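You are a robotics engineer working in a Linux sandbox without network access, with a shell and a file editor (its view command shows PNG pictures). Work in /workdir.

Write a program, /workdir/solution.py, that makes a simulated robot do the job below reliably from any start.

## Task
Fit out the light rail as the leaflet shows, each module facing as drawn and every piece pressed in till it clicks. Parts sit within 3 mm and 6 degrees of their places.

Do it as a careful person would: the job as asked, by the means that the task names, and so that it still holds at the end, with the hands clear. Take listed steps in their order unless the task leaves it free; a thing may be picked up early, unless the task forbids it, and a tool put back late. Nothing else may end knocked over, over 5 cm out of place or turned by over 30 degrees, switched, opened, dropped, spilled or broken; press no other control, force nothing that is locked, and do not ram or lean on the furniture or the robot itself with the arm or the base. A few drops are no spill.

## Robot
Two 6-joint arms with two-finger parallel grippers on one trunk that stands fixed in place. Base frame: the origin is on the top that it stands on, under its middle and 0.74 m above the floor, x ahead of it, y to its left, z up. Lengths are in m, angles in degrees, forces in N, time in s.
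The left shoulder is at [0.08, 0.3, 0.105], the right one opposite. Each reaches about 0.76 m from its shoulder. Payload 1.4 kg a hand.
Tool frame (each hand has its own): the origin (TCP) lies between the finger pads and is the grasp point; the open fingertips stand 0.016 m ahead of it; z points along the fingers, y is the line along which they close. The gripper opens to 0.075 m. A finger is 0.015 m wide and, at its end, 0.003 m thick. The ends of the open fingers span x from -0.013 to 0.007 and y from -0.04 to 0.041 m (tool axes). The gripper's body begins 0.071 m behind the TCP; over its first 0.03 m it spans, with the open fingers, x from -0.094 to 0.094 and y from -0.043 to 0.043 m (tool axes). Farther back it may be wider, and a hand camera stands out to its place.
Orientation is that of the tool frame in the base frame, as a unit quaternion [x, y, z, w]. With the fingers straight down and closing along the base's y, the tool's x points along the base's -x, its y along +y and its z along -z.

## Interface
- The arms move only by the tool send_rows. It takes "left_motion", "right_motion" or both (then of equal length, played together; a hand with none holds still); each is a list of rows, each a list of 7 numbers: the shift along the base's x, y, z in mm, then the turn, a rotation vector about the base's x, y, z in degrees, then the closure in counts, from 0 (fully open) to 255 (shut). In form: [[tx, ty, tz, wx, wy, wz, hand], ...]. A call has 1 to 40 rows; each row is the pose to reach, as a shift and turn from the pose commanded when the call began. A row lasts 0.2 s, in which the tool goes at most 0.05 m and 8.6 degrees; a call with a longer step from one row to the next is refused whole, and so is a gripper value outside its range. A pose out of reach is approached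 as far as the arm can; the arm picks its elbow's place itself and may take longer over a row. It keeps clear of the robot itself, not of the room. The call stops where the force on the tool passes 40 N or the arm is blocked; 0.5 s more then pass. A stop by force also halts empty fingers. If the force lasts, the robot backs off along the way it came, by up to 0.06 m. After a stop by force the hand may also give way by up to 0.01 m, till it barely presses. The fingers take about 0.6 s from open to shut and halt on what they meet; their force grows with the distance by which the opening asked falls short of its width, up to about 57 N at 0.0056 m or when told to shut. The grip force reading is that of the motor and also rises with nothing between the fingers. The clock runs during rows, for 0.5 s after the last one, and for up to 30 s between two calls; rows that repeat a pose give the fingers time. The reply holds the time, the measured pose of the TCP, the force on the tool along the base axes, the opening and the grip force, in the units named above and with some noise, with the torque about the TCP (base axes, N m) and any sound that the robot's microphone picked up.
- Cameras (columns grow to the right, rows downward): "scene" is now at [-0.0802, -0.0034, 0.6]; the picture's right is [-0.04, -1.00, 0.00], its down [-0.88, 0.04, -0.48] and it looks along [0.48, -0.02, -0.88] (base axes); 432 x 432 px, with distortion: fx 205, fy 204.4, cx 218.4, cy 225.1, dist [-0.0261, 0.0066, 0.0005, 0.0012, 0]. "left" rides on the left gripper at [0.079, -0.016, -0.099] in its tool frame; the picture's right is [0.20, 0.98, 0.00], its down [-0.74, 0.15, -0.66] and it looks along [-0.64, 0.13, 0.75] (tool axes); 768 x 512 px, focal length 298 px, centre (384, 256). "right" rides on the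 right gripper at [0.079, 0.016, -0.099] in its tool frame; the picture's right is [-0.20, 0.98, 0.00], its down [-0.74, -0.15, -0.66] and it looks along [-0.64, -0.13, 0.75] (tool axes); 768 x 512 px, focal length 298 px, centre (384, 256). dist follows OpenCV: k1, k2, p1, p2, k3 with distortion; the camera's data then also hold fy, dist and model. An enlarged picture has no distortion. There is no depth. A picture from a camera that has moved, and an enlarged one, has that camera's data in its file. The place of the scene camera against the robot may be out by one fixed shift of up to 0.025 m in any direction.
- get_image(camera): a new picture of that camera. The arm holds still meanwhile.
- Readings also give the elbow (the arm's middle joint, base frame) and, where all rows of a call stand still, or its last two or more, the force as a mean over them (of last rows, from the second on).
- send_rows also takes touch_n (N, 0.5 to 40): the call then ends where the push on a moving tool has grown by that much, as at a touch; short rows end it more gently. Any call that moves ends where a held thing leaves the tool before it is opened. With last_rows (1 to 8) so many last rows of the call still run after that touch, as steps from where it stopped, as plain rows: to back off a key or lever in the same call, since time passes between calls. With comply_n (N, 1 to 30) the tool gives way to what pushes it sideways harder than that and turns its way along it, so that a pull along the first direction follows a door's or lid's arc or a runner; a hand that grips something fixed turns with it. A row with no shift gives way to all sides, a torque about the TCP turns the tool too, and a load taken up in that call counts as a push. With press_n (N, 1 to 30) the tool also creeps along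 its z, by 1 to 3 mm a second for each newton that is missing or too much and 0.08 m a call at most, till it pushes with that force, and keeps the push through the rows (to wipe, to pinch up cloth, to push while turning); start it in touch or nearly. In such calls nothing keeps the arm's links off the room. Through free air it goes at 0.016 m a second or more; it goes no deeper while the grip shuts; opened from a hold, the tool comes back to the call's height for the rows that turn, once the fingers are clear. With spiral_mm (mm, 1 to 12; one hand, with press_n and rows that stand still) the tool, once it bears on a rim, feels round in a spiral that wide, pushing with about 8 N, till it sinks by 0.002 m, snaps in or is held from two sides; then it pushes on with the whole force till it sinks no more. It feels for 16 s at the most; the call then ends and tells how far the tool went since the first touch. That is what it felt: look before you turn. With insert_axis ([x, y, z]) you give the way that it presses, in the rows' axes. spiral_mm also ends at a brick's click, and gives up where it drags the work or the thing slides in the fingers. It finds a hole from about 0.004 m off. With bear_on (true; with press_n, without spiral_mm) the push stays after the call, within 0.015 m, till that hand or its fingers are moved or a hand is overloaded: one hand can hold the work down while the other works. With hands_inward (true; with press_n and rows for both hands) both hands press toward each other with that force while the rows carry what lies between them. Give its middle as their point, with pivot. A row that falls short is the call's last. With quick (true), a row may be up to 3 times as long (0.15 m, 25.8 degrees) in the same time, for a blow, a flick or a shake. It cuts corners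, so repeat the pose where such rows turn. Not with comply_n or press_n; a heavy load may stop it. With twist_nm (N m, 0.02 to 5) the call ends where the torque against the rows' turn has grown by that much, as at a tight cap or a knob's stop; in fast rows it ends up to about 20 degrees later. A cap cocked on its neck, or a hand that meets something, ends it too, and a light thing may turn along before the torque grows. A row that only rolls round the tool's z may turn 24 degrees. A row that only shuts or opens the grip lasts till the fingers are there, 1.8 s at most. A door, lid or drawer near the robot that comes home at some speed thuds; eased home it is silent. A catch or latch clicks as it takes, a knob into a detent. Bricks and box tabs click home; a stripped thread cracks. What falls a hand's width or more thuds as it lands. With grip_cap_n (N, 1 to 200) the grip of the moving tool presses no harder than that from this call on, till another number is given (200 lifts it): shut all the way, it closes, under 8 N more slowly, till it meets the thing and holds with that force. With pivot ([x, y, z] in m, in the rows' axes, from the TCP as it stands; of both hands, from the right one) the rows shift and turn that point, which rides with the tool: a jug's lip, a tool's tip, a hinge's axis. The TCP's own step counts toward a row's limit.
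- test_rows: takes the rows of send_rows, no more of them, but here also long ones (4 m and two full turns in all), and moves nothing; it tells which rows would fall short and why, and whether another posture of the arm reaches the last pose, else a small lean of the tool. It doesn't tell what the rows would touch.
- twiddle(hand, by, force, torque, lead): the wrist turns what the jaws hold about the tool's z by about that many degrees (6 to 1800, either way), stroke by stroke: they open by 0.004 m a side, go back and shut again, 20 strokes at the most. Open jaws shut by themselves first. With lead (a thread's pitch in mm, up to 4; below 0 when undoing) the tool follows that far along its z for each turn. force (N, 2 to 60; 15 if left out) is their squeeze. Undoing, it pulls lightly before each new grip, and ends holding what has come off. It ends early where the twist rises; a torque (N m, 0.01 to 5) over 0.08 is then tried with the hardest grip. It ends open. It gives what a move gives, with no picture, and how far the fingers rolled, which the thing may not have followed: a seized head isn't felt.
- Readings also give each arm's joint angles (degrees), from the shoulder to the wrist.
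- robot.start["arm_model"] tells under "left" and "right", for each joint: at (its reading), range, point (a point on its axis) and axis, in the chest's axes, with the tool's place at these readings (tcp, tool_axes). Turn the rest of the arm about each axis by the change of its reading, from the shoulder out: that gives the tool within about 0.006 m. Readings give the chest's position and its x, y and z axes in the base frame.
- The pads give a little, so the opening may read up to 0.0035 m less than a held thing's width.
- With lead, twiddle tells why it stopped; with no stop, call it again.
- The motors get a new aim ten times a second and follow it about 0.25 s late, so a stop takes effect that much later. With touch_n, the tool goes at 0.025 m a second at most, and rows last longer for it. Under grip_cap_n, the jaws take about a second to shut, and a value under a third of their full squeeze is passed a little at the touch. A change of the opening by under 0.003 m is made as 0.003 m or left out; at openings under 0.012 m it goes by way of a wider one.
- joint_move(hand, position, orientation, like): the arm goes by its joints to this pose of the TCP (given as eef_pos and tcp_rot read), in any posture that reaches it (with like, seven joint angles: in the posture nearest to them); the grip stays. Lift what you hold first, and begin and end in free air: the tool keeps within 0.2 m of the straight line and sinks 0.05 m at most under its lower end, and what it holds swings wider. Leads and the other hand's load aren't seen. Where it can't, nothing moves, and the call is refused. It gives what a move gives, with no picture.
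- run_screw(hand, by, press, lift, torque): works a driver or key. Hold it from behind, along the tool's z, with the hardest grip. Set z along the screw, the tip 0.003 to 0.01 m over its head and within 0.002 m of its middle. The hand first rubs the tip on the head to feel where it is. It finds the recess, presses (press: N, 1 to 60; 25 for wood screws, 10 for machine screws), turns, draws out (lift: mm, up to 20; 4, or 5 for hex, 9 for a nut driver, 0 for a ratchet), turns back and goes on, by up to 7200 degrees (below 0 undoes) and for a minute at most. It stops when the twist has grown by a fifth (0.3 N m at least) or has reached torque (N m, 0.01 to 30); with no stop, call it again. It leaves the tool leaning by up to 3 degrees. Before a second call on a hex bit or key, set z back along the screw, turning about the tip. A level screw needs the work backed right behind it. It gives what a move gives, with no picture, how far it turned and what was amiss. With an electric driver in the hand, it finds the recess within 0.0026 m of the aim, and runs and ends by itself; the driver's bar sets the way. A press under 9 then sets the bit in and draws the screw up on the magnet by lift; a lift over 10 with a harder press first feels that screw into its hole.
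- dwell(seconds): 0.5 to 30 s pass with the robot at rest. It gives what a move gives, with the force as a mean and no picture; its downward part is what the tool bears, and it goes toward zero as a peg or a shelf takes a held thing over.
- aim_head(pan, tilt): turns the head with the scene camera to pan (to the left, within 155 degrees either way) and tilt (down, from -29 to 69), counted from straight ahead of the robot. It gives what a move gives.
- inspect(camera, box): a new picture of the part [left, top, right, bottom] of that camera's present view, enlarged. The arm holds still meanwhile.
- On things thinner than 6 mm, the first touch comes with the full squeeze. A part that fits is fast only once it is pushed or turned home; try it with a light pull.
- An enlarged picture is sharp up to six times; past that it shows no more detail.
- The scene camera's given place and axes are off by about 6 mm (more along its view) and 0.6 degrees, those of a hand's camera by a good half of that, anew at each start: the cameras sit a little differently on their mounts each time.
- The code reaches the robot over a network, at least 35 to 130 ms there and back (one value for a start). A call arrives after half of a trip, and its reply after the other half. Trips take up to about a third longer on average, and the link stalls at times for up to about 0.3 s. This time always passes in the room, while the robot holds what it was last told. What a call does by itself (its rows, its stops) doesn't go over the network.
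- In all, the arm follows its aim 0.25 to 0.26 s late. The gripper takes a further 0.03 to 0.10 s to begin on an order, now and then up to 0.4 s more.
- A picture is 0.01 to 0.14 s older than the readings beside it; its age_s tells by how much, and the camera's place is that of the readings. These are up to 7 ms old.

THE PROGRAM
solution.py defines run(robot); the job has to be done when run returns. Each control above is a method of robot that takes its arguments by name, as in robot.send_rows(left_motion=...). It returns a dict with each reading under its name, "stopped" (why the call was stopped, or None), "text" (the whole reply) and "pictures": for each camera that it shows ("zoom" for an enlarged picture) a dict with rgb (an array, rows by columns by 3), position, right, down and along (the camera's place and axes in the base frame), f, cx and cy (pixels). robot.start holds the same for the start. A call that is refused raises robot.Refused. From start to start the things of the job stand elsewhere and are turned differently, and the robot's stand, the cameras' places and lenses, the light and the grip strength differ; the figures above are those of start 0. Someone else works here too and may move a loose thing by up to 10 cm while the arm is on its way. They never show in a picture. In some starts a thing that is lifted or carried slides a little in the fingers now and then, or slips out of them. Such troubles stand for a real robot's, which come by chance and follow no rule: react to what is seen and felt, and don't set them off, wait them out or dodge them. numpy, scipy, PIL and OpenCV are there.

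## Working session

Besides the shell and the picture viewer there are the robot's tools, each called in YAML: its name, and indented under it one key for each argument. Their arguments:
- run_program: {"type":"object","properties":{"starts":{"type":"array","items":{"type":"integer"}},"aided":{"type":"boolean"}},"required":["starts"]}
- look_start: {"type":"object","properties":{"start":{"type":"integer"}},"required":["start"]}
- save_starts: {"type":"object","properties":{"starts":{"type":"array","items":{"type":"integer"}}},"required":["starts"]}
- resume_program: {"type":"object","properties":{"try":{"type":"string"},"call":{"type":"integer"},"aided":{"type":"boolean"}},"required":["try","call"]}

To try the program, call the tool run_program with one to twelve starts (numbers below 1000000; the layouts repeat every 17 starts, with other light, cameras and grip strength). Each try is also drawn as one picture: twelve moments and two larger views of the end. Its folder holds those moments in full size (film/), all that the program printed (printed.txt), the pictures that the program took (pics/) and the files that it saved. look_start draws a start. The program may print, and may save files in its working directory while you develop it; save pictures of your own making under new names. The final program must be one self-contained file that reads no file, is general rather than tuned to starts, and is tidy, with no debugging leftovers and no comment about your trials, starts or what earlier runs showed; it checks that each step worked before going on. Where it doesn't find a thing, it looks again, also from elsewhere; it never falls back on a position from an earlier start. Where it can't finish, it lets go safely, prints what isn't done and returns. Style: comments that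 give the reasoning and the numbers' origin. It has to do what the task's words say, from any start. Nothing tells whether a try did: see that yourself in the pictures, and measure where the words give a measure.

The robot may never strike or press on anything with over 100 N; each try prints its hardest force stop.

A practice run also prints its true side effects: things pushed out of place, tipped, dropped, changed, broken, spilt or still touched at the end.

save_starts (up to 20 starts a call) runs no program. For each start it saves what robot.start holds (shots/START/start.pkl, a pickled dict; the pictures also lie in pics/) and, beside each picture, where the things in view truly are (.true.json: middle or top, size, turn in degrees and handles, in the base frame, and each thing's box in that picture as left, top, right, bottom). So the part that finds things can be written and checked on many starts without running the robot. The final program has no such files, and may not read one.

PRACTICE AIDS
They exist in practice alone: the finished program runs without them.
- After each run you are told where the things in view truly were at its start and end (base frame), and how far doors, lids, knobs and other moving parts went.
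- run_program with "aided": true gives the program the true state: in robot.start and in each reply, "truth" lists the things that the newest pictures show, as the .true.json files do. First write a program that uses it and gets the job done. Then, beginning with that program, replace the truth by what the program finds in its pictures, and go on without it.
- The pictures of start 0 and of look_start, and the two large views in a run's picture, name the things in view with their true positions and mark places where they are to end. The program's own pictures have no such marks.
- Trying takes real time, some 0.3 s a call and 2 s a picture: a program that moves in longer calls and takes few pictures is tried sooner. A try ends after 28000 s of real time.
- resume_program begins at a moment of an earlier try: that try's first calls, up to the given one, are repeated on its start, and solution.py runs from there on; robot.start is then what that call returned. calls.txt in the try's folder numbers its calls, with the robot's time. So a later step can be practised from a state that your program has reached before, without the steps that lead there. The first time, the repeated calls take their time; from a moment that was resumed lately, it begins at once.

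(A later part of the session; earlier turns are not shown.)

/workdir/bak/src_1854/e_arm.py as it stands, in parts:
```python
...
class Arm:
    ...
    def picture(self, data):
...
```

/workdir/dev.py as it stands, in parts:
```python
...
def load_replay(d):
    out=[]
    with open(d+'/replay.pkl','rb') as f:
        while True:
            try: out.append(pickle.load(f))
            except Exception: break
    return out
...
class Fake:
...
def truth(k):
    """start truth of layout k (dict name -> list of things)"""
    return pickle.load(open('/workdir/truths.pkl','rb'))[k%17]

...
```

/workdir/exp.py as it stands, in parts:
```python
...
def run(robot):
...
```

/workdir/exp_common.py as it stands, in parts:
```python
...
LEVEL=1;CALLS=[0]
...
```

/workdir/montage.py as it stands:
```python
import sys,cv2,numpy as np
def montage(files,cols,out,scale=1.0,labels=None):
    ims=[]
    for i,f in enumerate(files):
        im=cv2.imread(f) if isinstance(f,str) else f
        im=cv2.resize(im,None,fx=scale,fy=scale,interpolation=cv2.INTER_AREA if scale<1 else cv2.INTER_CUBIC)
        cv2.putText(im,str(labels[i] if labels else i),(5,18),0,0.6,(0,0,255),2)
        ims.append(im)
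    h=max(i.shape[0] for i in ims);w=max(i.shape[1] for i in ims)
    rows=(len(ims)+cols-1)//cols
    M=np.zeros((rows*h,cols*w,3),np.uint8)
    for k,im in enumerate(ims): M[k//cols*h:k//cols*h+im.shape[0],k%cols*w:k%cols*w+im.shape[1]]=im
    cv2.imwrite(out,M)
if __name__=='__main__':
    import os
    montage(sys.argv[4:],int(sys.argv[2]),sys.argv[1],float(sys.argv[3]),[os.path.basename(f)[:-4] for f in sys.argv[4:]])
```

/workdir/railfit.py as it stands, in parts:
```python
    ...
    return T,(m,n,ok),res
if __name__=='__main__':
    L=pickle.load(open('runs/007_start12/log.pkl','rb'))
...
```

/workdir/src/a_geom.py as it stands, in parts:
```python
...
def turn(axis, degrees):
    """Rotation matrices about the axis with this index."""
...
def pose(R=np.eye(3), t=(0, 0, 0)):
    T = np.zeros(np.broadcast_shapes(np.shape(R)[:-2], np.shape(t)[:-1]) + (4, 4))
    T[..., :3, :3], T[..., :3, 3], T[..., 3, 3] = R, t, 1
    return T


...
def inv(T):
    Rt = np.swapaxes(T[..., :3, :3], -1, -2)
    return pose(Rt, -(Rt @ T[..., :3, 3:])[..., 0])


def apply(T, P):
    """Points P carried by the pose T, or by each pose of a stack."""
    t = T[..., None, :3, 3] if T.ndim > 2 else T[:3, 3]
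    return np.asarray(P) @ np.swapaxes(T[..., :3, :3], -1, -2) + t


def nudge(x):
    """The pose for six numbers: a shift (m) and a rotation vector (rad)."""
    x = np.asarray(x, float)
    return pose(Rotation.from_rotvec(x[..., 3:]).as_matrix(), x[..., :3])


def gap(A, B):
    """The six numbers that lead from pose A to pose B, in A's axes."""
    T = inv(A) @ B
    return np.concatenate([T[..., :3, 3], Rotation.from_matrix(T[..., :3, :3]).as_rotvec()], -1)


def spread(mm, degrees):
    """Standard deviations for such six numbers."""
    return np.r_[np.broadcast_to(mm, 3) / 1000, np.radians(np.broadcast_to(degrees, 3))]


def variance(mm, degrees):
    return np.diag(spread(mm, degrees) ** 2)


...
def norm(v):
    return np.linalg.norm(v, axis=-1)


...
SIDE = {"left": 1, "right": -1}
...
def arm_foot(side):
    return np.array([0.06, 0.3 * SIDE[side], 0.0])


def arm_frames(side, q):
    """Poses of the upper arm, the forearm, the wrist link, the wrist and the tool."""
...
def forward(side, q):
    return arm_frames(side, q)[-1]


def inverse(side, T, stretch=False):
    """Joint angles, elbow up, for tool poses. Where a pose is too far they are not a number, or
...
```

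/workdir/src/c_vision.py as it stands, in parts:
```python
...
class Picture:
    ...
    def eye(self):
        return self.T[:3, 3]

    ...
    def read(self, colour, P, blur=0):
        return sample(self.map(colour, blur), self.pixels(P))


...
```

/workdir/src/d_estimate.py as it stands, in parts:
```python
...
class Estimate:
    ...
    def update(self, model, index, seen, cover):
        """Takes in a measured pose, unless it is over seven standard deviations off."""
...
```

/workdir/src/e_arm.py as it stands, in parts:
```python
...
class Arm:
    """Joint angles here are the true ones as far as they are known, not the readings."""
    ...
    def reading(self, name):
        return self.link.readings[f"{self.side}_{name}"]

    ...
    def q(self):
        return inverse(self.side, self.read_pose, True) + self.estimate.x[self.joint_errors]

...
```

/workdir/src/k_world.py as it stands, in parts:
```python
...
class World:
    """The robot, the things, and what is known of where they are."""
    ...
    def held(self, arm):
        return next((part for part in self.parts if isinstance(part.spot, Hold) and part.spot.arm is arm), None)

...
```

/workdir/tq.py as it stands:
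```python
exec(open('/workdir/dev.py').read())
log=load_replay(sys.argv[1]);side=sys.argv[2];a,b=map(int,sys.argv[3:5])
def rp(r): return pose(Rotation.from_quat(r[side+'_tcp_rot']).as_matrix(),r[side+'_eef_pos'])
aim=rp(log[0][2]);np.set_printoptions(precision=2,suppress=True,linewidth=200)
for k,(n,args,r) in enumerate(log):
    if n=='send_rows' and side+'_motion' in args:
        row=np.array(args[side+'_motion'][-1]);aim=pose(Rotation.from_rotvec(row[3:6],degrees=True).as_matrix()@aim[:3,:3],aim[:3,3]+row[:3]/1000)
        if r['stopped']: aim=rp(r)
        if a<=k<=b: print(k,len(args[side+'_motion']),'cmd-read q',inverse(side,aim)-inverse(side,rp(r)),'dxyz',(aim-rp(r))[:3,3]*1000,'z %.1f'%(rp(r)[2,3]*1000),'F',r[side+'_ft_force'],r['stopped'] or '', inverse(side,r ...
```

```bash
cd /workdir; export OMP_NUM_THREADS=1 OPENBLAS_NUM_THREADS=1; grep get_image runs/025_start34/calls.txt | tail -16 | head -5 | tr '\n' ';';  grep get_image runs/025_start39/calls.txt | tail -17 | head -5| tr '\n' ';'; grep get_image runs/025_start36/calls.txt | tail -22 | head -12 | tr '\n' ';'; echo; L=2 python rp.py runs/025_start34 67 c5e 101 | grep -v "^learn" | tail -8 | cut -c1-200;  L=2 python rp.py runs/025_start39 64 c5f 76 | grep -v "^learn" | tail -8 | cut -c1-200; python montage.py v/c5g.png 2 1 /tmp/101.png /tmp/76.png
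```

```text
94 143.7 s get_image;96 145.4 s get_image;99 148.9 s get_image;101 152.8 s get_image;102 153.1 s get_image;69 112.1 s get_image;71 113.9 s get_image;74 117.1 s get_image;76 121.9 s get_image;77 122.2 s get_image;144 238.7 s get_image;147 246.2 s get_image;149 247.9 s get_image;151 249.4 s get_image;153 250.8 s get_image;155 252.6 s get_image;157 255.5 s get_image;161 259.9 s get_image;164 262.9 s get_image;165 263.3 s get_image;166 263.8 s get_image;168 265.6 s get_image;
HELD True 1.0 [292.63 135.03  20.  ] 1
sight feed module True 0.96 82 moved [-0.35 -0.19 -0.41 | -0.61 0.27 0.11] left [-0.28 -0.17 -0.33 | -0.55 0.21 0.07] sig [0.80 0.72 0.84 | 0.56 0.69 0.49]
hold 0.15 [-0.07 -0.01 -0.07 | -0.05 0.06 0.03]
sight rail False 0.35 35 moved [-3.17 1.62 -4.13 | 0.27 0.54 0.98] left [-3.17 1.62 -4.13 | 0.27 0.54 0.98] sig [3.90 4.28 2.55 | 0.82 0.57 0.97]
  @call 101
feed module: the rail isn't seen
HELD True 1.0 [292.63 135.01  20.  ] 1
diverged call 102 get_image
HELD True 1.3 [406.58 300.57  20.  ] -5
sight feed module True 0.99 83 moved [-0.07 -0.16 -0.10 | -0.37 0.07 0.18] left [-0.07 -0.11 -0.09 | -0.32 0.06 0.12] sig [0.78 0.73 0.83 | 0.60 0.69 0.46]
hold 0.15 [0.01 -0.01 -0.03 | -0.05 0.01 0.04]
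sight rail False 0.33 33 moved [-2.90 4.43 -3.82 | 0.38 1.03 0.15] left [-2.90 4.43 -3.82 | 0.38 1.03 0.15] sig [3.85 3.65 2.71 | 0.67 0.77 0.79]
  @call 76
feed module: the rail isn't seen
HELD True 1.3 [406.57 300.53  20.  ] -5
diverged call 77 get_image
```

View /workdir/v/c5g.png

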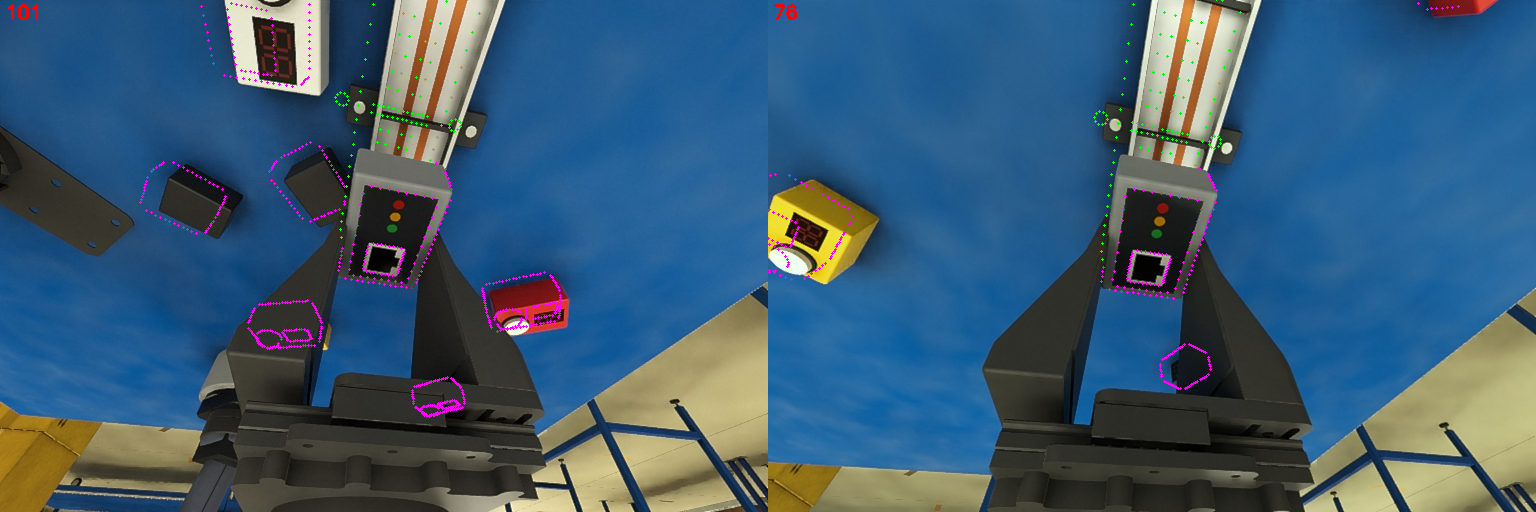

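```bash
cd /workdir; export OMP_NUM_THREADS=1 OPENBLAS_NUM_THREADS=1; cat > collect.py <<'E'
# collects hand sightings from a replay: python collect.py RUNDIR
exec(open('/workdir/dev.py').read())
exec(open('/workdir/exp.py').read())
d=sys.argv[1];LEVEL=0;OUT=sys.stdout
fake=Fake(d);data=[];cur={};first={}
oldu=Estimate.update
def upd(s,model,index,seen,cover):
    r=oldu(s,model,index,seen,cover);cur['m']=(seen,cover,r);return r
Estimate.update=upd
olds=Arm.send
def send(s,path):
    q0=s.q.copy();olds(s,path);q=np.vstack([q0,path,s.q])
    # last direction of each joint
    if not hasattr(s,'way'): s.way=np.zeros(6)
    dq=s.q-q0;s.way=np.clip(s.way+dq/0.3,-1,1)
Arm.send=send
old=World.sight
def sg(self,picture,thing,**o):
    cur.clear();r=old(self,picture,thing,**o)
    a=picture.camera
    if r and isinstance(a,Arm) and not isinstance(thing.spot,Hold) and thing is not self.leaflet:
        first.setdefault(thing.name,thing.spot)
        data.append(dict(call=fake.k,side=a.side,q=inverse(a.side,a.read_pose,True),mount=a.mount,seen=cur['m'][0]@inv(o.get('frame',np.eye(4))),frame=o.get('frame',np.eye(4)),cover=cur['m'][1],name=thing.name,spot=tuple(thing.spot.index),first=first[thing.name] is thing.spot,T=thing.spot.T,held=self.held(a) is not None,way=a.way.copy(),err=self.estimate.x[a.joint_errors].copy(),F=a.reading('ft_force')))
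    return r
World.sight=sg
try: run(fake)
except Diverged as e: print(e)
pickle.dump(data,open(d+'/sights.pkl','wb'));print(d,len(data))
E
(python collect.py runs/025_start37 | tail -1) & (python collect.py runs/025_start36 | tail -1; python collect.py runs/025_start34 | tail -1; python collect.py runs/025_start39 | tail -1); wait; grep -v "^ *$" runs/025_start37/printed.txt | grep -v "^miss" | cut -c1-170 | head -120
```

```text
runs/025_start36 37
runs/025_start34 11
runs/025_start39 9
runs/025_start37 182
arrow {}
arrow {180: np.float32(0.78358877)}
== survey call 84 clock 178 real 84
PLAN feed module left True 1.1 tilt 15 15
take [-0.22 -0.    1.12]
grip 0.039 56.1
HELD True 1.0 [499.42 370.8   20.  ] 16
press 12 False [0.4, -0.4, 14.8] [-0.34 -0.81 3.40 | 0.01 0.04 0.13]
press 16 False [-2.6, -1.3, 17.4] [0.11 -0.82 2.97 | -0.04 -0.06 0.13]
['heard: snap']
press 20 True [0.3, -0.6, 20.0] [0.86 -1.24 -1.34 | -0.20 -0.49 0.25]
== feed module True call 113 clock 219 real 109
PLAN green module left True 1.0 tilt 10 10
take [-1.09 -0.24  0.28]
grip 0.039 55.9
HELD True 0.9 [456.06 326.81  20.  ] 10
press 12 False [0.5, -0.4, 13.9] [0.07 0.39 3.29 | 0.15 -0.12 0.24]
press 16 False [2.2, -1.2, 19.1] [-0.55 -0.77 3.01 | 0.20 -0.02 0.34]
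['heard: snap']
press 20 True [0.5, 0.4, 18.5] [0.67 0.18 -1.55 | -0.16 -0.24 0.16]
== green module True call 140 clock 257 real 131
PLAN red module left False 4.5 tilt 40 40
take [ 3.76  1.18 15.06]
take [-1.99 -0.86 -4.65]
take [-2.11 -1.91 -1.8 ]
take [1.39 0.72 5.21]
red module: the fingers don't get round it
PLAN purple module left False 2.4 tilt 15 15
take [-1.15  1.19 -0.01]
grip 0.039 55.8
red module: it isn't seen in the fingers
HELD False 2.2 [-50. 130.  13.] 15
put [-0.31 0.21 6.62 | 0.00 0.00 0.00]
PLAN yellow module left False 2.5 tilt 25 25
take [-0.73  1.95  3.96]
take [-0.48  0.66  0.48]
grip 0.039 56.0
HELD False 2.2 [  70. -110.   13.] 25
put [0.90 2.03 1.84 | 0.00 0.00 0.00]
PLAN red module left False 4.8 tilt 45 45
take [ 0.42 -0.32  6.05]
take [-2.4  -2.25 -6.21]
take [-2.41 -3.32 -1.66]
take [ -7.    -4.93 -21.3 ]
red module: the fingers don't get round it
PLAN red module left False 6.3 tilt 45 45
red module: the red module isn't where it was
PLAN red module left False 8.2 tilt 45 45
take [0.13 1.55 6.3 ]
take [0.4  1.15 3.78]
take [0.45 0.91 1.27]
grip 0.039 55.9
hold 0.15 [0.25 0.16 -2.52 | 0.27 6.98 -0.25]
HELD False 4.0 [310.   550.    16.69] 43
put [0.41 -1.60 -4.08 | 0.00 0.00 0.00]
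PLAN red module left True 0.9 tilt 0 0
take [-0.19  0.84  2.08]
take [-0.8  -0.43 -0.65]
grip 0.039 55.5
hold 0.15 [-0.45 -0.20 -0.63 | -0.16 -0.47 -0.19]
HELD True 0.9 [413.09 282.16  20.  ] 0
red module: the left arm stopped: stopped in row 7 (left hand): the held thing left the tool; the commanded pose is now the measured one
PLAN red module left True 0.9 tilt 5 5
take [  5.99   2.75 -14.29]
take [  6.55   2.53 -13.62]
take [  5.75   4.29 -13.43]
take [  5.23   4.24 -14.12]
red module: the fingers don't get round it
PLAN red module left True 1.9 tilt 35 35
take [  1.81   2.32 -10.2 ]
take [  1.61   1.9  -11.19]
take [ -0.92   0.95 -10.53]
take [  0.5   -0.69 -10.73]
red module: the fingers don't get round it
PLAN red module left True 2.7 tilt 0 0
take [ 0.11 -1.45 -5.49]
take [-0.78 -1.4  -7.28]
take [-2.33 -1.11 -5.86]
take [-0.17 -0.21 -6.16]
red module: the fingers don't get round it
PLAN red module left False 3.1 tilt 0 0
take [0.58 0.35 0.64]
grip 0.057 56.3
hold 0.15 [0.02 -0.67 -0.60 | 0.61 -0.02 -0.21]
HELD False 2.9 [130.  70.  13.] 0
put [0.10 0.16 -1.27 | 0.00 0.00 0.00]
PLAN red module left True 0.9 tilt 5 5
take [-0.01  0.14  0.53]
grip 0.039 55.2
hold 0.15 [-0.88 -0.05 -0.67 | -0.10 0.58 -0.07]
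HELD True 0.7 [413.05 281.9   20.  ] 5
red module: it didn't enter its slot
HELD True 0.9 [412.93 281.91  20.  ] 5
press 12 False [-0.8, -0.4, 14.3] [-0.63 -1.14 4.27 | -0.31 0.34 0.36]
press 16 False [-1.5, 0.0, 17.6] [-0.31 -1.16 3.44 | -0.35 0.24 0.36]
['heard: snap']
press 20 True [-0.3, -0.5, 21.6] [0.30 -1.48 -1.05 | -0.62 -0.14 0.46]
== red module True call 352 clock 555 real 300
PLAN white module left False 2.9 tilt 10 10
take [ 0.26 -0.06  2.11]
take [ 0.37 -0.57 -0.93]
grip 0.039 56.3
HELD False 3.0 [130.  70.  13.] 10
put [0.31 -0.08 0.99 | 0.00 0.00 0.00]
PLAN white module left True 0.8 tilt 0 0
take [0.57 0.81 0.44]
grip 0.039 55.9
hold 0.15 [0.66 0.05 0.14 | -0.05 -0.54 0.05]
HELD True 0.8 [368.65 238.29  20.  ] 1
['heard: snap']
press 12 True [0.5, 0.0, 12.8] [0.18 -0.90 -0.79 | -0.25 -0.47 0.56]
== white module True call 395 clock 616 real 334
PLAN yellow module left True 0.9 tilt 5 5
take [-0.24 -1.13  4.79]
take [-0.04 -0.01  2.27]
take [ 0.08  1.23 -1.33]
grip 0.039 55.9
HELD True 1.2 [324.92 195.09  20.  ] 5
press 12 False [-0.6, 0.0, 13.5] [-0.30 -0.21 3.38 | -0.24 0.17 0.17]
['heard: snap']
```

```bash
cd /workdir; export OMP_NUM_THREADS=1 OPENBLAS_NUM_THREADS=1; python tq.py runs/025_start37 left 140 300 > /tmp/o.txt; grep -n "left the tool" /tmp/o.txt | cut -c1-40; awk '/left the tool/{f=NR} {a[NR]=$0} END{for(i=f-1;i<=f+7;i++)print substr(a[i],1,130)}' /tmp/o.txt; echo; head -12 /tmp/o.txt | cut -c1-170
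cat > fitmodel.py <<'E'
exec(open('/workdir/dev.py').read())
from scipy.optimize import least_squares
np.set_printoptions(precision=2,suppress=True,linewidth=200)
MASS=[(0,1.4,[0,0,.13]),(1,1.0,[.12,0,.055]),(2,.45,[.03,0,-.04]),(3,.4,[0,0,-.03]),(4,.7,[-.04,0,-.1])]
def torques(side,q,load=0):
    def V(q):
        F=arm_frames(side,q);return 9.81*(sum(m*apply(F[k],[p])[:,0,2] for k,m,p in MASS)+load*F[4][:,2,3])
    return np.array([-(V(q+0.01*e)-V(q))/np.radians(0.01) for e in np.eye(6)]).T
def fit(d,side,feats,verbose=True):
    D=[x for x in pickle.load(open(d+'/sights.pkl','rb')) if x['side']==side and (x['name']=='rail' or x['first'])]
    if len(D)<8: return
    tr=truth(int(d.split('start')[1]))
    q=np.array([x['q'] for x in D]);seen=np.array([x['seen']@x['frame'] for x in D]);fr=np.array([x['frame'] for x in D]);way=np.array([x['way'] for x in D])
    Ts=[]
    for x in D:
        T=x['T']
        if x['name']!='rail':
            t=min([t for t in tr if 'leaf' not in t['name']],key=lambda t:norm(T[:2,3]-t['centre'][:2]));T=T.copy();T[:2,3]=t['centre'][:2]
        else: T=[y for y in D if y['name']=='rail'][-1]['T']
        if x['name']=='rail' and x['T'][:3,0]@T[:3,0]<0: T=T@pose(turn(2,180))
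        Ts.append(T)
    Ts=np.array(Ts);israil=np.array([x['name']=='rail' for x in D]);names=sorted({x['name'] for x in D});ni=np.array([names.index(x['name']) for x in D])
    tau=torques(side,q,0.06*np.array([x['held'] for x in D]))
    W=np.array([np.linalg.cholesky(np.linalg.inv(x['cover']+variance(0.5,0.15))).T for x in D])
    groups=dict(off=[2,2,2,3,3,4],mount=list(spread(2.2,.3)),things=[v for n in names for v in ([.02,.02,.001,.05] if n=='rail' else [.0004,.0004,.0002,.03])],flex=[.5]*6,base=list(spread(6,.5)),back=[.3]*6,gback=[.3]*6,gain=[.02]*6,tcp=list(spread(4,.5)))
    use=['off','mount','things']+feats;sig=np.concatenate([groups[g] for g in use]);idx=np.cumsum([0]+[len(groups[g]) for g in use])
    def parts(z): x=z*sig;p={g:np.zeros(len(groups[g])) for g in groups};p.update({g:x[idx[i]:idx[i+1]] for i,g in enumerate(use)});return p
    def raw(z):
        p=parts(z);qq=q+p['off']+p['flex']*tau+p['back']*way+p['gback']*np.tanh(tau/0.15)+p['gain']*(q-q.mean(0))
        F=pose(t=arm_foot(side));cam=F@nudge(p['base'])@inv(F)@forward(side,qq)@D[0]['mount']@nudge(p['mount'])
        th=p['things'].reshape(-1,4)[ni];T=Ts.copy();T[:,:3,:3]=turn(2,np.degrees(th[:,3]))@T[:,:3,:3];T[:,:3,3]+=th[:,:3]
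        return gap(inv(cam)@T@fr,seen)
    r=least_squares(lambda z:np.r_[np.einsum('nij,nj->ni',W,raw(z)).ravel(),z],np.zeros(len(sig)),loss='soft_l1',f_scale=3)
    e=raw(r.x);p=parts(r.x)
    print(d[-7:],side,len(D),feats,'cost %.0f'%r.cost,'rms mm %.2f deg %.2f max %.1f'%(np.sqrt((e[:,:3]**2).sum(1).mean())*1000,np.degrees(np.sqrt(np.median((e[:,3:]**2).sum(1)))),norm(e[:,:3]).max()*1000),*[(g,(p[g]*(np.r_[[1000]*3,[57.3]*3] if g=='base' else 1)).round(2).tolist()) for g in feats] if verbose else '')
    return D,e,p
if __name__=='__main__':
  for d in sys.argv[1:]:
    for side in SIDE:
        for f in ([],['flex'],['base'],['back'],['gback'],['gain'],['flex','base'],['flex','base','back','gback','gain']): fit(d,side,f)
E
python fitmodel.py runs/025_start37 runs/025_start36
```

```text
66:249 21 cmd-read q [0. 0. 0. 0. 0. 0.]
247 6 cmd-read q [-0.28 -0.59 -0.12 -0.52  0.13  0.15] dxyz [3.24 0.87 3.86] z 79.7 F [-1.8, -1.4, -2.3]  
249 21 cmd-read q [0. 0. 0. 0. 0. 0.] dxyz [0. 0. 0.] z 99.4 F [-0.6, 0.4, 0.4] stopped in row 7 (left hand): the held thing left 
250 16 cmd-read q [ 1.67 -1.42 -2.37  1.61 -0.91  2.08] dxyz [-8.43 -4.91 14.7 ] z 305.1 F [2.1, -0.5, -1.1]  
255 2 cmd-read q [ 1.68 -1.35 -2.3   1.55 -0.81  1.89] dxyz [-8.53 -4.31 14.2 ] z 305.6 F [0.0, 0.8, 0.3]  
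256 11 cmd-read q [ 0.22 -3.33  3.7  -1.49 -0.13  2.37] dxyz [-6.89 -5.56  5.83] z 72.0 F [-3.3, -2.2, -0.7]  
258 4 cmd-read q [ 0.51 -5.01  3.59 -1.55 -0.33  2.91] dxyz [-5.58 -3.67 16.61] z 43.5 F [2.7, 2.2, 0.4]  
260 4 cmd-read q [ 0.63 -4.86  3.52 -1.44 -0.4   2.73] dxyz [-5.6  -2.83 16.26] z 18.9 F [3.0, 2.0, -0.3]  
262 4 cmd-read q [ 0.78 -4.93  3.75 -1.5  -0.09  2.75] dxyz [-7.37 -1.82 15.83] z 19.7 F [2.0, 1.9, 0.1]  
264 4 cmd-read q [ 0.73 -4.91  3.58 -1.23  0.46  2.83] dxyz [-8.34 -1.06 16.41] z 19.7 F [3.1, 2.3, -1.1]  

140 6 cmd-read q [-0.07 -0.81 -0.88  0.42  0.19  0.  ] dxyz [2.19 0.25 8.91] z 84.6 F [-0.9, -1.4, -0.8]  [ 5. 29. 76. 71.  5. 41.]
141 2 cmd-read q [-0.07 -0.63 -0.78  0.35  0.12  0.01] dxyz [1.99 0.05 7.31] z 86.2 F [0.3, 0.8, -1.1]  
142 14 cmd-read q [ 0.21  0.58 -0.69  0.23  0.37 -0.11] dxyz [-1.47  2.96 -1.77] z 68.4 F [-5.2, -3.5, -1.9]  
144 5 cmd-read q [ 0.33  0.17 -0.23  0.36 -0.33 -0.41] dxyz [-2.58  1.55 -1.11] z 47.8 F [2.6, 1.9, -0.7]  
146 5 cmd-read q [ 0.31  0.32  1.96 -1.31 -0.54 -0.4 ] dxyz [ -2.26   0.77 -13.15] z 41.9 F [1.4, -0.3, 1.1]  
148 4 cmd-read q [ 0.22  0.82 -1.67  1.04 -0.3   0.14] dxyz [-0.85  1.12 -0.32] z 22.7 F [-4.0, -2.9, -1.0]  
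150 3 cmd-read q [-0.03 -0.64  2.66 -1.63 -0.36 -0.22] dxyz [ 0.27 -1.35 -6.7 ] z 27.9 F [3.0, 2.1, 0.7]  
152 3 cmd-read q [ 0.29 -2.14  4.24 -2.59 -0.52  0.24] dxyz [-0.32  1.52  0.77] z 32.7 F [-0.1, -0.5, 0.2]  
154 3 cmd-read q [ 0.04 -0.28 -0.5   0.03 -0.14 -0.07] dxyz [1.28 1.06 5.69] z 28.1 F [-2.7, -2.1, -0.8]  
155 6 cmd-read q [ 0.12 -1.83  4.3  -2.03 -0.2  -0.24] dxyz [-1.59 -0.13 -3.27] z 76.5 F [-2.0, -1.9, -0.3]  
156 23 cmd-read q [-0.24 -0.49  0.01  0.7  -0.63 -0.5 ] dxyz [-1.49 -3.88  2.69] z 97.9 F [3.8, 2.3, 1.3]  
157 8 cmd-read q [-0.49 -0.23 -0.16  0.97 -0.56 -0.21] dxyz [-2.39 -4.56  1.95] z 80.6 F [2.8, 1.3, 1.0]  
start37 left 125 [] cost 1139 rms mm 1.57 deg 0.71 max 4.9
start37 left 125 ['flex'] cost 1004 rms mm 1.57 deg 0.48 max 5.1 ('flex', [0.0, 0.11, 0.0, 0.7, 2.26, 0.01])
start37 left 125 ['base'] cost 479 rms mm 1.40 deg 0.40 max 4.6 ('base', [-10.68, -5.61, -5.28, -0.57, -1.28, -0.04])
start37 left 125 ['back'] cost 1098 rms mm 1.47 deg 0.67 max 4.5 ('back', [-0.1, 0.0, -0.04, 0.01, -0.0, -0.02])
start37 left 125 ['gback'] cost 1057 rms mm 1.53 deg 0.57 max 4.9 ('gback', [0.0, 0.01, 0.0, 0.45, 0.56, -0.01])
start37 left 125 ['gain'] cost 945 rms mm 1.68 deg 0.49 max 6.1 ('gain', [0.01, 0.0, -0.02, -0.02, -0.03, -0.0])
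start37 left 125 ['flex', 'base'] cost 452 rms mm 1.40 deg 0.38 max 4.6 ('flex', [0.0, 0.07, -0.01, 0.07, 0.03, 0.01]) ('base', [-10.31, -5.87, -7.0, -0.42, -1.09, -0.04])
start37 left 125 ['flex', 'base', 'back', 'gback', 'gain'] cost 335 rms mm 1.21 deg 0.30 max 4.3 ('flex', [0.0, -0.18, 0.09, 0.17, 0.07, -0.01]) ('base', [-12.8, -4.93, -5.01, -0.3, -0.94, -0.04]) ('back', [-0.14, 0.01, -0.01, 0.0, -0.05, -0.04]) ('gback', [0.0, 0.05, -0.02, -0.03, 0.19, -0.03]) ('gain', [-0.0, 0.03, -0.0, -0.0, 0.01, -0.0])
start36 left 15 [] cost 86 rms mm 2.33 deg 0.43 max 6.6
start36 left 15 ['flex'] cost 76 rms mm 2.23 deg 0.26 max 6.2 ('flex', [0.0, -0.06, 0.68, 0.85, 0.5, -0.04])
start36 left 15 ['base'] cost 50 rms mm 1.70 deg 0.27 max 4.7 ('base', [0.84, -7.59, -2.16, -0.06, -0.46, -0.0])
start36 left 15 ['back'] cost 46 rms mm 1.91 deg 0.38 max 5.7 ('back', [-0.17, -0.03, -0.01, 0.09, -0.26, -0.09])
start36 left 15 ['gback'] cost 74 rms mm 2.19 deg 0.33 max 5.8 ('gback', [0.0, 0.02, -0.02, 0.66, 0.42, -0.09])
start36 left 15 ['gain'] cost 54 rms mm 1.66 deg 0.33 max 5.2 ('gain', [-0.01, -0.0, -0.0, -0.01, -0.01, -0.0])
start36 left 15 ['flex', 'base'] cost 45 rms mm 1.40 deg 0.25 max 3.5 ('flex', [0.0, 0.02, 0.11, 0.02, 0.43, -0.01]) ('base', [1.86, -7.3, -3.55, 0.17, -0.37, -0.01])
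start36 left 15 ['flex', 'base', 'back', 'gback', 'gain'] cost 27 rms mm 1.08 deg 0.32 max 3.3 ('flex', [0.0, 0.07, -0.18, -0.21, 0.01, -0.0]) ('base', [2.36, -5.13, -2.76, 0.28, -0.38, -0.01]) ('back', [-0.18, -0.04, -0.01, 0.02, -0.12, -0.06]) ('gback', [0.0, -0.02, 0.02, 0.02, -0.24, -0.0]) ('gain', [-0.0, -0.0, -0.0, -0.0, -0.02, -0.0])
start36 right 22 [] cost 103 rms mm 1.17 deg 0.84 max 2.6
start36 right 22 ['flex'] cost 91 rms mm 1.02 deg 0.80 max 2.0 ('flex', [0.0, 0.1, 0.2, 0.12, -0.24, 0.06])
start36 right 22 ['base'] cost 46 rms mm 0.96 deg 0.52 max 1.8 ('base', [-5.29, -1.25, -0.91, -0.12, -1.24, 0.03])
start36 right 22 ['back'] cost 89 rms mm 1.09 deg 0.74 max 2.6 ('back', [-0.13, 0.04, -0.03, -0.11, -0.11, -0.04])
start36 right 22 ['gback'] cost 102 rms mm 1.14 deg 0.84 max 2.5 ('gback', [-0.0, 0.0, 0.02, -0.03, -0.37, 0.18])
start36 right 22 ['gain'] cost 90 rms mm 1.07 deg 0.85 max 1.9 ('gain', [0.0, 0.02, 0.0, -0.0, 0.01, -0.0])
start36 right 22 ['flex', 'base'] cost 44 rms mm 0.91 deg 0.59 max 1.7 ('flex', [0.0, 0.04, -0.02, 0.37, -0.03, 0.01]) ('base', [-5.34, -2.8, 1.76, -0.08, -1.21, 0.04])
start36 right 22 ['flex', 'base', 'back', 'gback', 'gain'] cost 31 rms mm 0.74 deg 0.54 max 1.4 ('flex', [-0.0, 0.06, -0.06, 0.31, 0.0, 0.0]) ('base', [-3.15, -0.88, 1.27, -0.14, -1.21, 0.03]) ('back', [-0.19, -0.01, -0.01, -0.05, -0.06, -0.01]) ('gback', [0.0, 0.01, 0.0, 0.15, 0.0, 0.0]) ('gain', [0.01, -0.0, 0.0, -0.0, -0.0, -0.0])
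```

```bash
cd /workdir; export OMP_NUM_THREADS=1 OPENBLAS_NUM_THREADS=1; sed -i "s/inverse(side,rp(r)).round() if k==a else ''/inverse(side,rp(r)).round(1)[1:4],r[side+'_joint angles'][1:5],'short' in r['text']/" tq.py; python tq.py runs/025_start37 left 142 235 | awk '$1<156||$1>196' | sed 's/cmd-read q//; s/F \[[^]]*\]//' | cut -c1-200 | head -40; python - <<'E'
exec(open('/workdir/dev.py').read())
log=load_replay('runs/025_start37')
for k in (146,150): print(log[k][2]['text'][:700]); print(np.array(log[k][1]['left_motion']).round(1))
E
```

```text
142 14  [ 0.21  0.58 -0.69  0.23  0.37 -0.11] dxyz [-1.47  2.96 -1.77] z 68.4   [58.  35.  56.5] [58.0, 0.0, 35.1, 56.5] False
144 5  [ 0.33  0.17 -0.23  0.36 -0.33 -0.41] dxyz [-2.58  1.55 -1.11] z 47.8   [64.2 28.  56.8] [64.0, 0.0, 28.5, 56.5] False
146 5  [ 0.31  0.32  1.96 -1.31 -0.54 -0.4 ] dxyz [ -2.26   0.77 -13.15] z 41.9   [67.5 23.7 55.5] [67.0, 0.0, 24.7, 54.9] False
148 4  [ 0.22  0.82 -1.67  1.04 -0.3   0.14] dxyz [-0.85  1.12 -0.32] z 22.7   [68.2 25.9 54.7] [68.2, 0.0, 26.0, 54.7] False
150 3  [-0.03 -0.64  2.66 -1.63 -0.36 -0.22] dxyz [ 0.27 -1.35 -6.7 ] z 27.9   [70.5 20.2 57.9] [70.8, 0.0, 19.6, 58.2] False
152 3  [ 0.29 -2.14  4.24 -2.59 -0.52  0.24] dxyz [-0.32  1.52  0.77] z 32.7   [70.7 19.  57.9] [70.5, 0.0, 19.5, 57.6] False
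154 3  [ 0.04 -0.28 -0.5   0.03 -0.14 -0.07] dxyz [1.28 1.06 5.69] z 28.1   [69.9 21.5 56.5] [69.9, 0.0, 21.7, 56.4] False
155 6  [ 0.12 -1.83  4.3  -2.03 -0.2  -0.24] dxyz [-1.59 -0.13 -3.27] z 76.5   [67.8 14.3 65.9] [66.2, 0.0, 17.7, 64.0] False
198 5  [ 0.18 -1.3   5.3  -3.84 -0.01 -0.03] dxyz [ -0.62   1.92 -11.92] z 31.9   [71.9 19.  52.1] [71.6, 0.0, 19.7, 51.7] False
200 3  [ 0.18  0.44  0.19 -0.61 -0.09  0.49] dxyz [ 0.06  1.81 -4.75] z 19.6   [71.  23.1 50.1] [71.0, 0.0, 23.1, 50.1] False
202 3  [-0.02  0.97  3.45 -1.41  0.39 -0.15] dxyz [ -6.07  -3.42 -28.46] z 24.1   [72.5 19.  52.9] [73.1, 0.0, 17.7, 53.6] False
204 3  [ 0.23   nan   nan   nan -0.21  0.36] dxyz [ -2.8   -0.03 -10.97] z 4.7   [nan nan nan] [75.6, 0.0, 16.3, 55.0] False
206 2  [ 0.07  0.11  3.39  0.21 -0.01  0.16] dxyz [ -9.44  -6.38 -22.14] z 14.4   [73.7 19.  51.7] [73.7, 0.0, 18.9, 51.7] False
207 6  [-0.   -2.81  5.76 -2.48  0.2   0.03] dxyz [-2.99 -1.6  -1.23] z 47.8   [69.9 18.  58. ] [70.0, 0.0, 17.9, 58.0] False
208 7  [-0.45  0.34  1.   -0.52  0.79  0.94] dxyz [ 0.85 -3.1  -8.14] z 78.0   [54.  43.1 46.2] [54.0, 0.0, 43.2, 46.2] False
211 16  [-0.06 -0.73  1.5  -0.1  -0.58  0.06] dxyz [-0.75 -4.1  -4.01] z 317.8   [-8.7 68.2 86.9] [-8.7, 0.0, 68.2, 86.9] False
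216 17  [-0.45 -1.62  6.95 -3.99  0.76  0.76] dxyz [ -0.56  -4.28 -18.41] z 83.5   [62.6 25.8 53.7] [62.7, 0.0, 25.7, 53.9] False
218 7  [ 0.18 -1.45  4.66 -3.4  -0.27 -0.26] dxyz [-1.48  0.53 -7.89] z 35.8   [64.6 31.5 49.3] [64.8, 0.0, 31.2, 49.5] False
220 4  [ 0.11 -1.6   6.15 -4.79 -0.32 -0.25] dxyz [ -0.06   0.53 -12.82] z 32.2   [67.8 27.1 48.3] [67.5, 0.0, 27.7, 47.9] False
222 3  [-0.21 -1.27  3.4  -2.34 -0.39  0.55] dxyz [ 2.27 -2.91 -3.78] z 31.7   [66.8 29.4 46.4] [67.0, 0.0, 29.0, 46.6] False
224 3  [-0.26 -1.35  4.56 -3.04 -0.31  0.47] dxyz [ 1.81 -3.59 -8.78] z 27.2   [68.4 26.8 48.2] [68.7, 0.0, 26.2, 48.5] False
226 2  [-0.26 -0.63  1.82 -1.93 -0.14  0.27] dxyz [ 4.11 -1.19 -1.18] z 19.6   [67.7 29.5 47. ] [68.2, 0.0, 28.6, 47.6] False
227 6  [-0.34 -2.34  2.23 -1.79  0.51  0.54] dxyz [ 3.24 -0.71 13.65] z 51.6   [62.4 31.8 52.4] [62.0, 0.0, 32.5, 51.9] False
229 11  [-0.33 -1.27  1.57 -0.81  1.05  0.29] dxyz [-3.16 -0.6   1.74] z 71.9   [18.7 97.5 69. ] [18.7, 0.0, 97.5, 69.0] False
231 7  [ 0.06  0.44  1.21 -1.42  0.89 -0.29] dxyz [-3.13  1.29 -6.22] z 32.1   [ 20.1 105.   57.2] [20.1, 0.0, 105.0, 57.2] False
232 5  [-0.26  0.62  1.05 -1.38  1.03 -0.14] dxyz [-1.68  0.45 -6.37] z 24.6   [ 20.5 106.3  55.2] [20.4, 0.0, 106.4, 55.1] False
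233 2  [-0.3   0.11  0.56 -0.85  0.44  0.2 ] dxyz [ 0.84 -0.2  -2.33] z 24.8   [ 20.4 106.4  55.1] [20.4, 0.0, 106.5, 55.0] False
234 2  [-0.3  -0.    0.7  -1.07  0.4   0.12] dxyz [ 1.04 -0.2  -2.33] z 24.8   [ 20.5 106.3  55.3] [20.4, 0.0, 106.4, 55.1] False
235 6  [-0.47 -0.58  0.04 -0.31  0.27  1.09] dxyz [ 3.42 -0.4   3.27] z 72.0   [17.9 98.7 68.2] [18.0, 0.0, 98.5, 68.4] False
clock: 266.6
left_eef_pos: [0.5267, 0.6932, 0.0419]
left_tcp_rot: [-0.574, 0.748, 0.191, 0.274]
left_ft_force: [1.4, -0.3, 1.1]
left_wrist_torque: [0.02, 0.01, 0.04]
left_gripper_width: 0.056
left_grasp_force: 0.1
left_joint angles: [-36.4, 67.0, 0.0, 24.7, 54.9, 111.7, 32.1]
left_elbow: [0.2717, 0.4559, 0.208]
right_eef_pos: [0.224, -0.4926, 0.3275]
right_tcp_rot: [0.435, 0.847, -0.11, 0.285]
right_ft_force: [0.0, -0.1, -0.7]
right_wrist_torque: [-0.03, 0.0, 0.04]
right_gripper_width: 0.075
right_grasp_force: 0.0
right_joint angles: [-51.3, -9.6, 0.0, 66.8, 87.3, 88.2, 3.6]
right_elbow: [0.0451, -0.2813, 0.3649]
left joints allow a turn about the tool's z of: [0.0, -80.0]
chest position: [0
[[  3.1   1.7   0.5   0.6  -0.6  -0.1  65. ]
 [  4.7   5.   -5.6   0.6  -0.8  -0.   65. ]
 [  6.3   8.3 -11.8   0.7  -1.1   0.   65. ]
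 [  7.8  11.6 -17.9   0.7  -1.3   0.   65. ]
 [  7.8  11.6 -17.9   0.7  -1.3   0.   65. ]]
clock: 269.8
left_eef_pos: [0.5247, 0.6911, 0.0279]
left_tcp_rot: [-0.571, 0.756, 0.189, 0.258]
left_ft_force: [3.0, 2.1, 0.7]
left_wrist_torque: [-0.01, 0.05, 0.02]
left_gripper_width: 0.056
left_grasp_force: 0.1
left_joint angles: [-36.4, 70.8, 0.0, 19.6, 58.2, 111.3, 31.7]
left_elbow: [0.277, 0.4599, 0.1921]
right_eef_pos: [0.2243, -0.4927, 0.3275]
right_tcp_rot: [0.435, 0.847, -0.11, 0.285]
right_ft_force: [0.3, 0.6, 0.3]
right_wrist_torque: [0.0, -0.01, 0.02]
right_gripper_width: 0.075
right_grasp_force: 0.1
right_joint angles: [-51.3, -9.6, 0.0, 66.8, 87.3, 88.2, 3.6]
right_elbow: [0.0451, -0.2813, 0.3649]
left joints allow a turn about the tool's z of: [0.0, -80.0]
chest position: [0.
[[ 1.5 -4.  -5.8 -0.2  0.7 -1.  65. ]
 [ 3.4 -3.2 -1.2  0.1  0.5 -1.4 65. ]
 [ 3.4 -3.2 -1.2  0.1  0.5 -1.4 65. ]]
```

```bash
cd /workdir && ls && wc -l src/*.py exp*.py *.py | tail -50 && cat build.sh
```

```text
bak
base.py
build.sh
collect.py
dev.py
ed.py
exp.py
exp_common.py
exp_head.py
fitmodel.py
kin.py
kin0.py
lay.pkl
montage.py
partfit.pkl
partfit.py
pics
railfit.pkl
railfit.py
rp.py
runs
shots
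solution.py
src
start0
t.py
tplan.py
tq.py
truths.pkl
v
vis0.py
vis1.py
   153 src/a_geom.py
   284 src/b_things.py
   244 src/c_vision.py
   111 src/d_estimate.py
   184 src/e_arm.py
    39 src/f_head.py
   150 src/g_find.py
    76 src/h_room.py
   198 src/i_plan.py
   274 src/k_world.py
   191 src/l_job.py
    55 exp.py
    25 exp_common.py
    24 exp_head.py
    20 base.py
    28 collect.py
    68 dev.py
    12 ed.py
    55 exp.py
    25 exp_common.py
    24 exp_head.py
    40 fitmodel.py
    33 kin.py
    27 kin0.py
    16 montage.py
    42 partfit.py
    91 railfit.py
    31 rp.py
  1982 solution.py
    16 t.py
    22 tplan.py
     9 tq.py
    28 vis0.py
    73 vis1.py
  4650 total
#!/bin/sh
# dev build
cd /workdir; cat src/[a-z]_*.py exp_common.py exp.py > solution.py; python -c "import ast;ast.parse(open('solution.py').read())"
```

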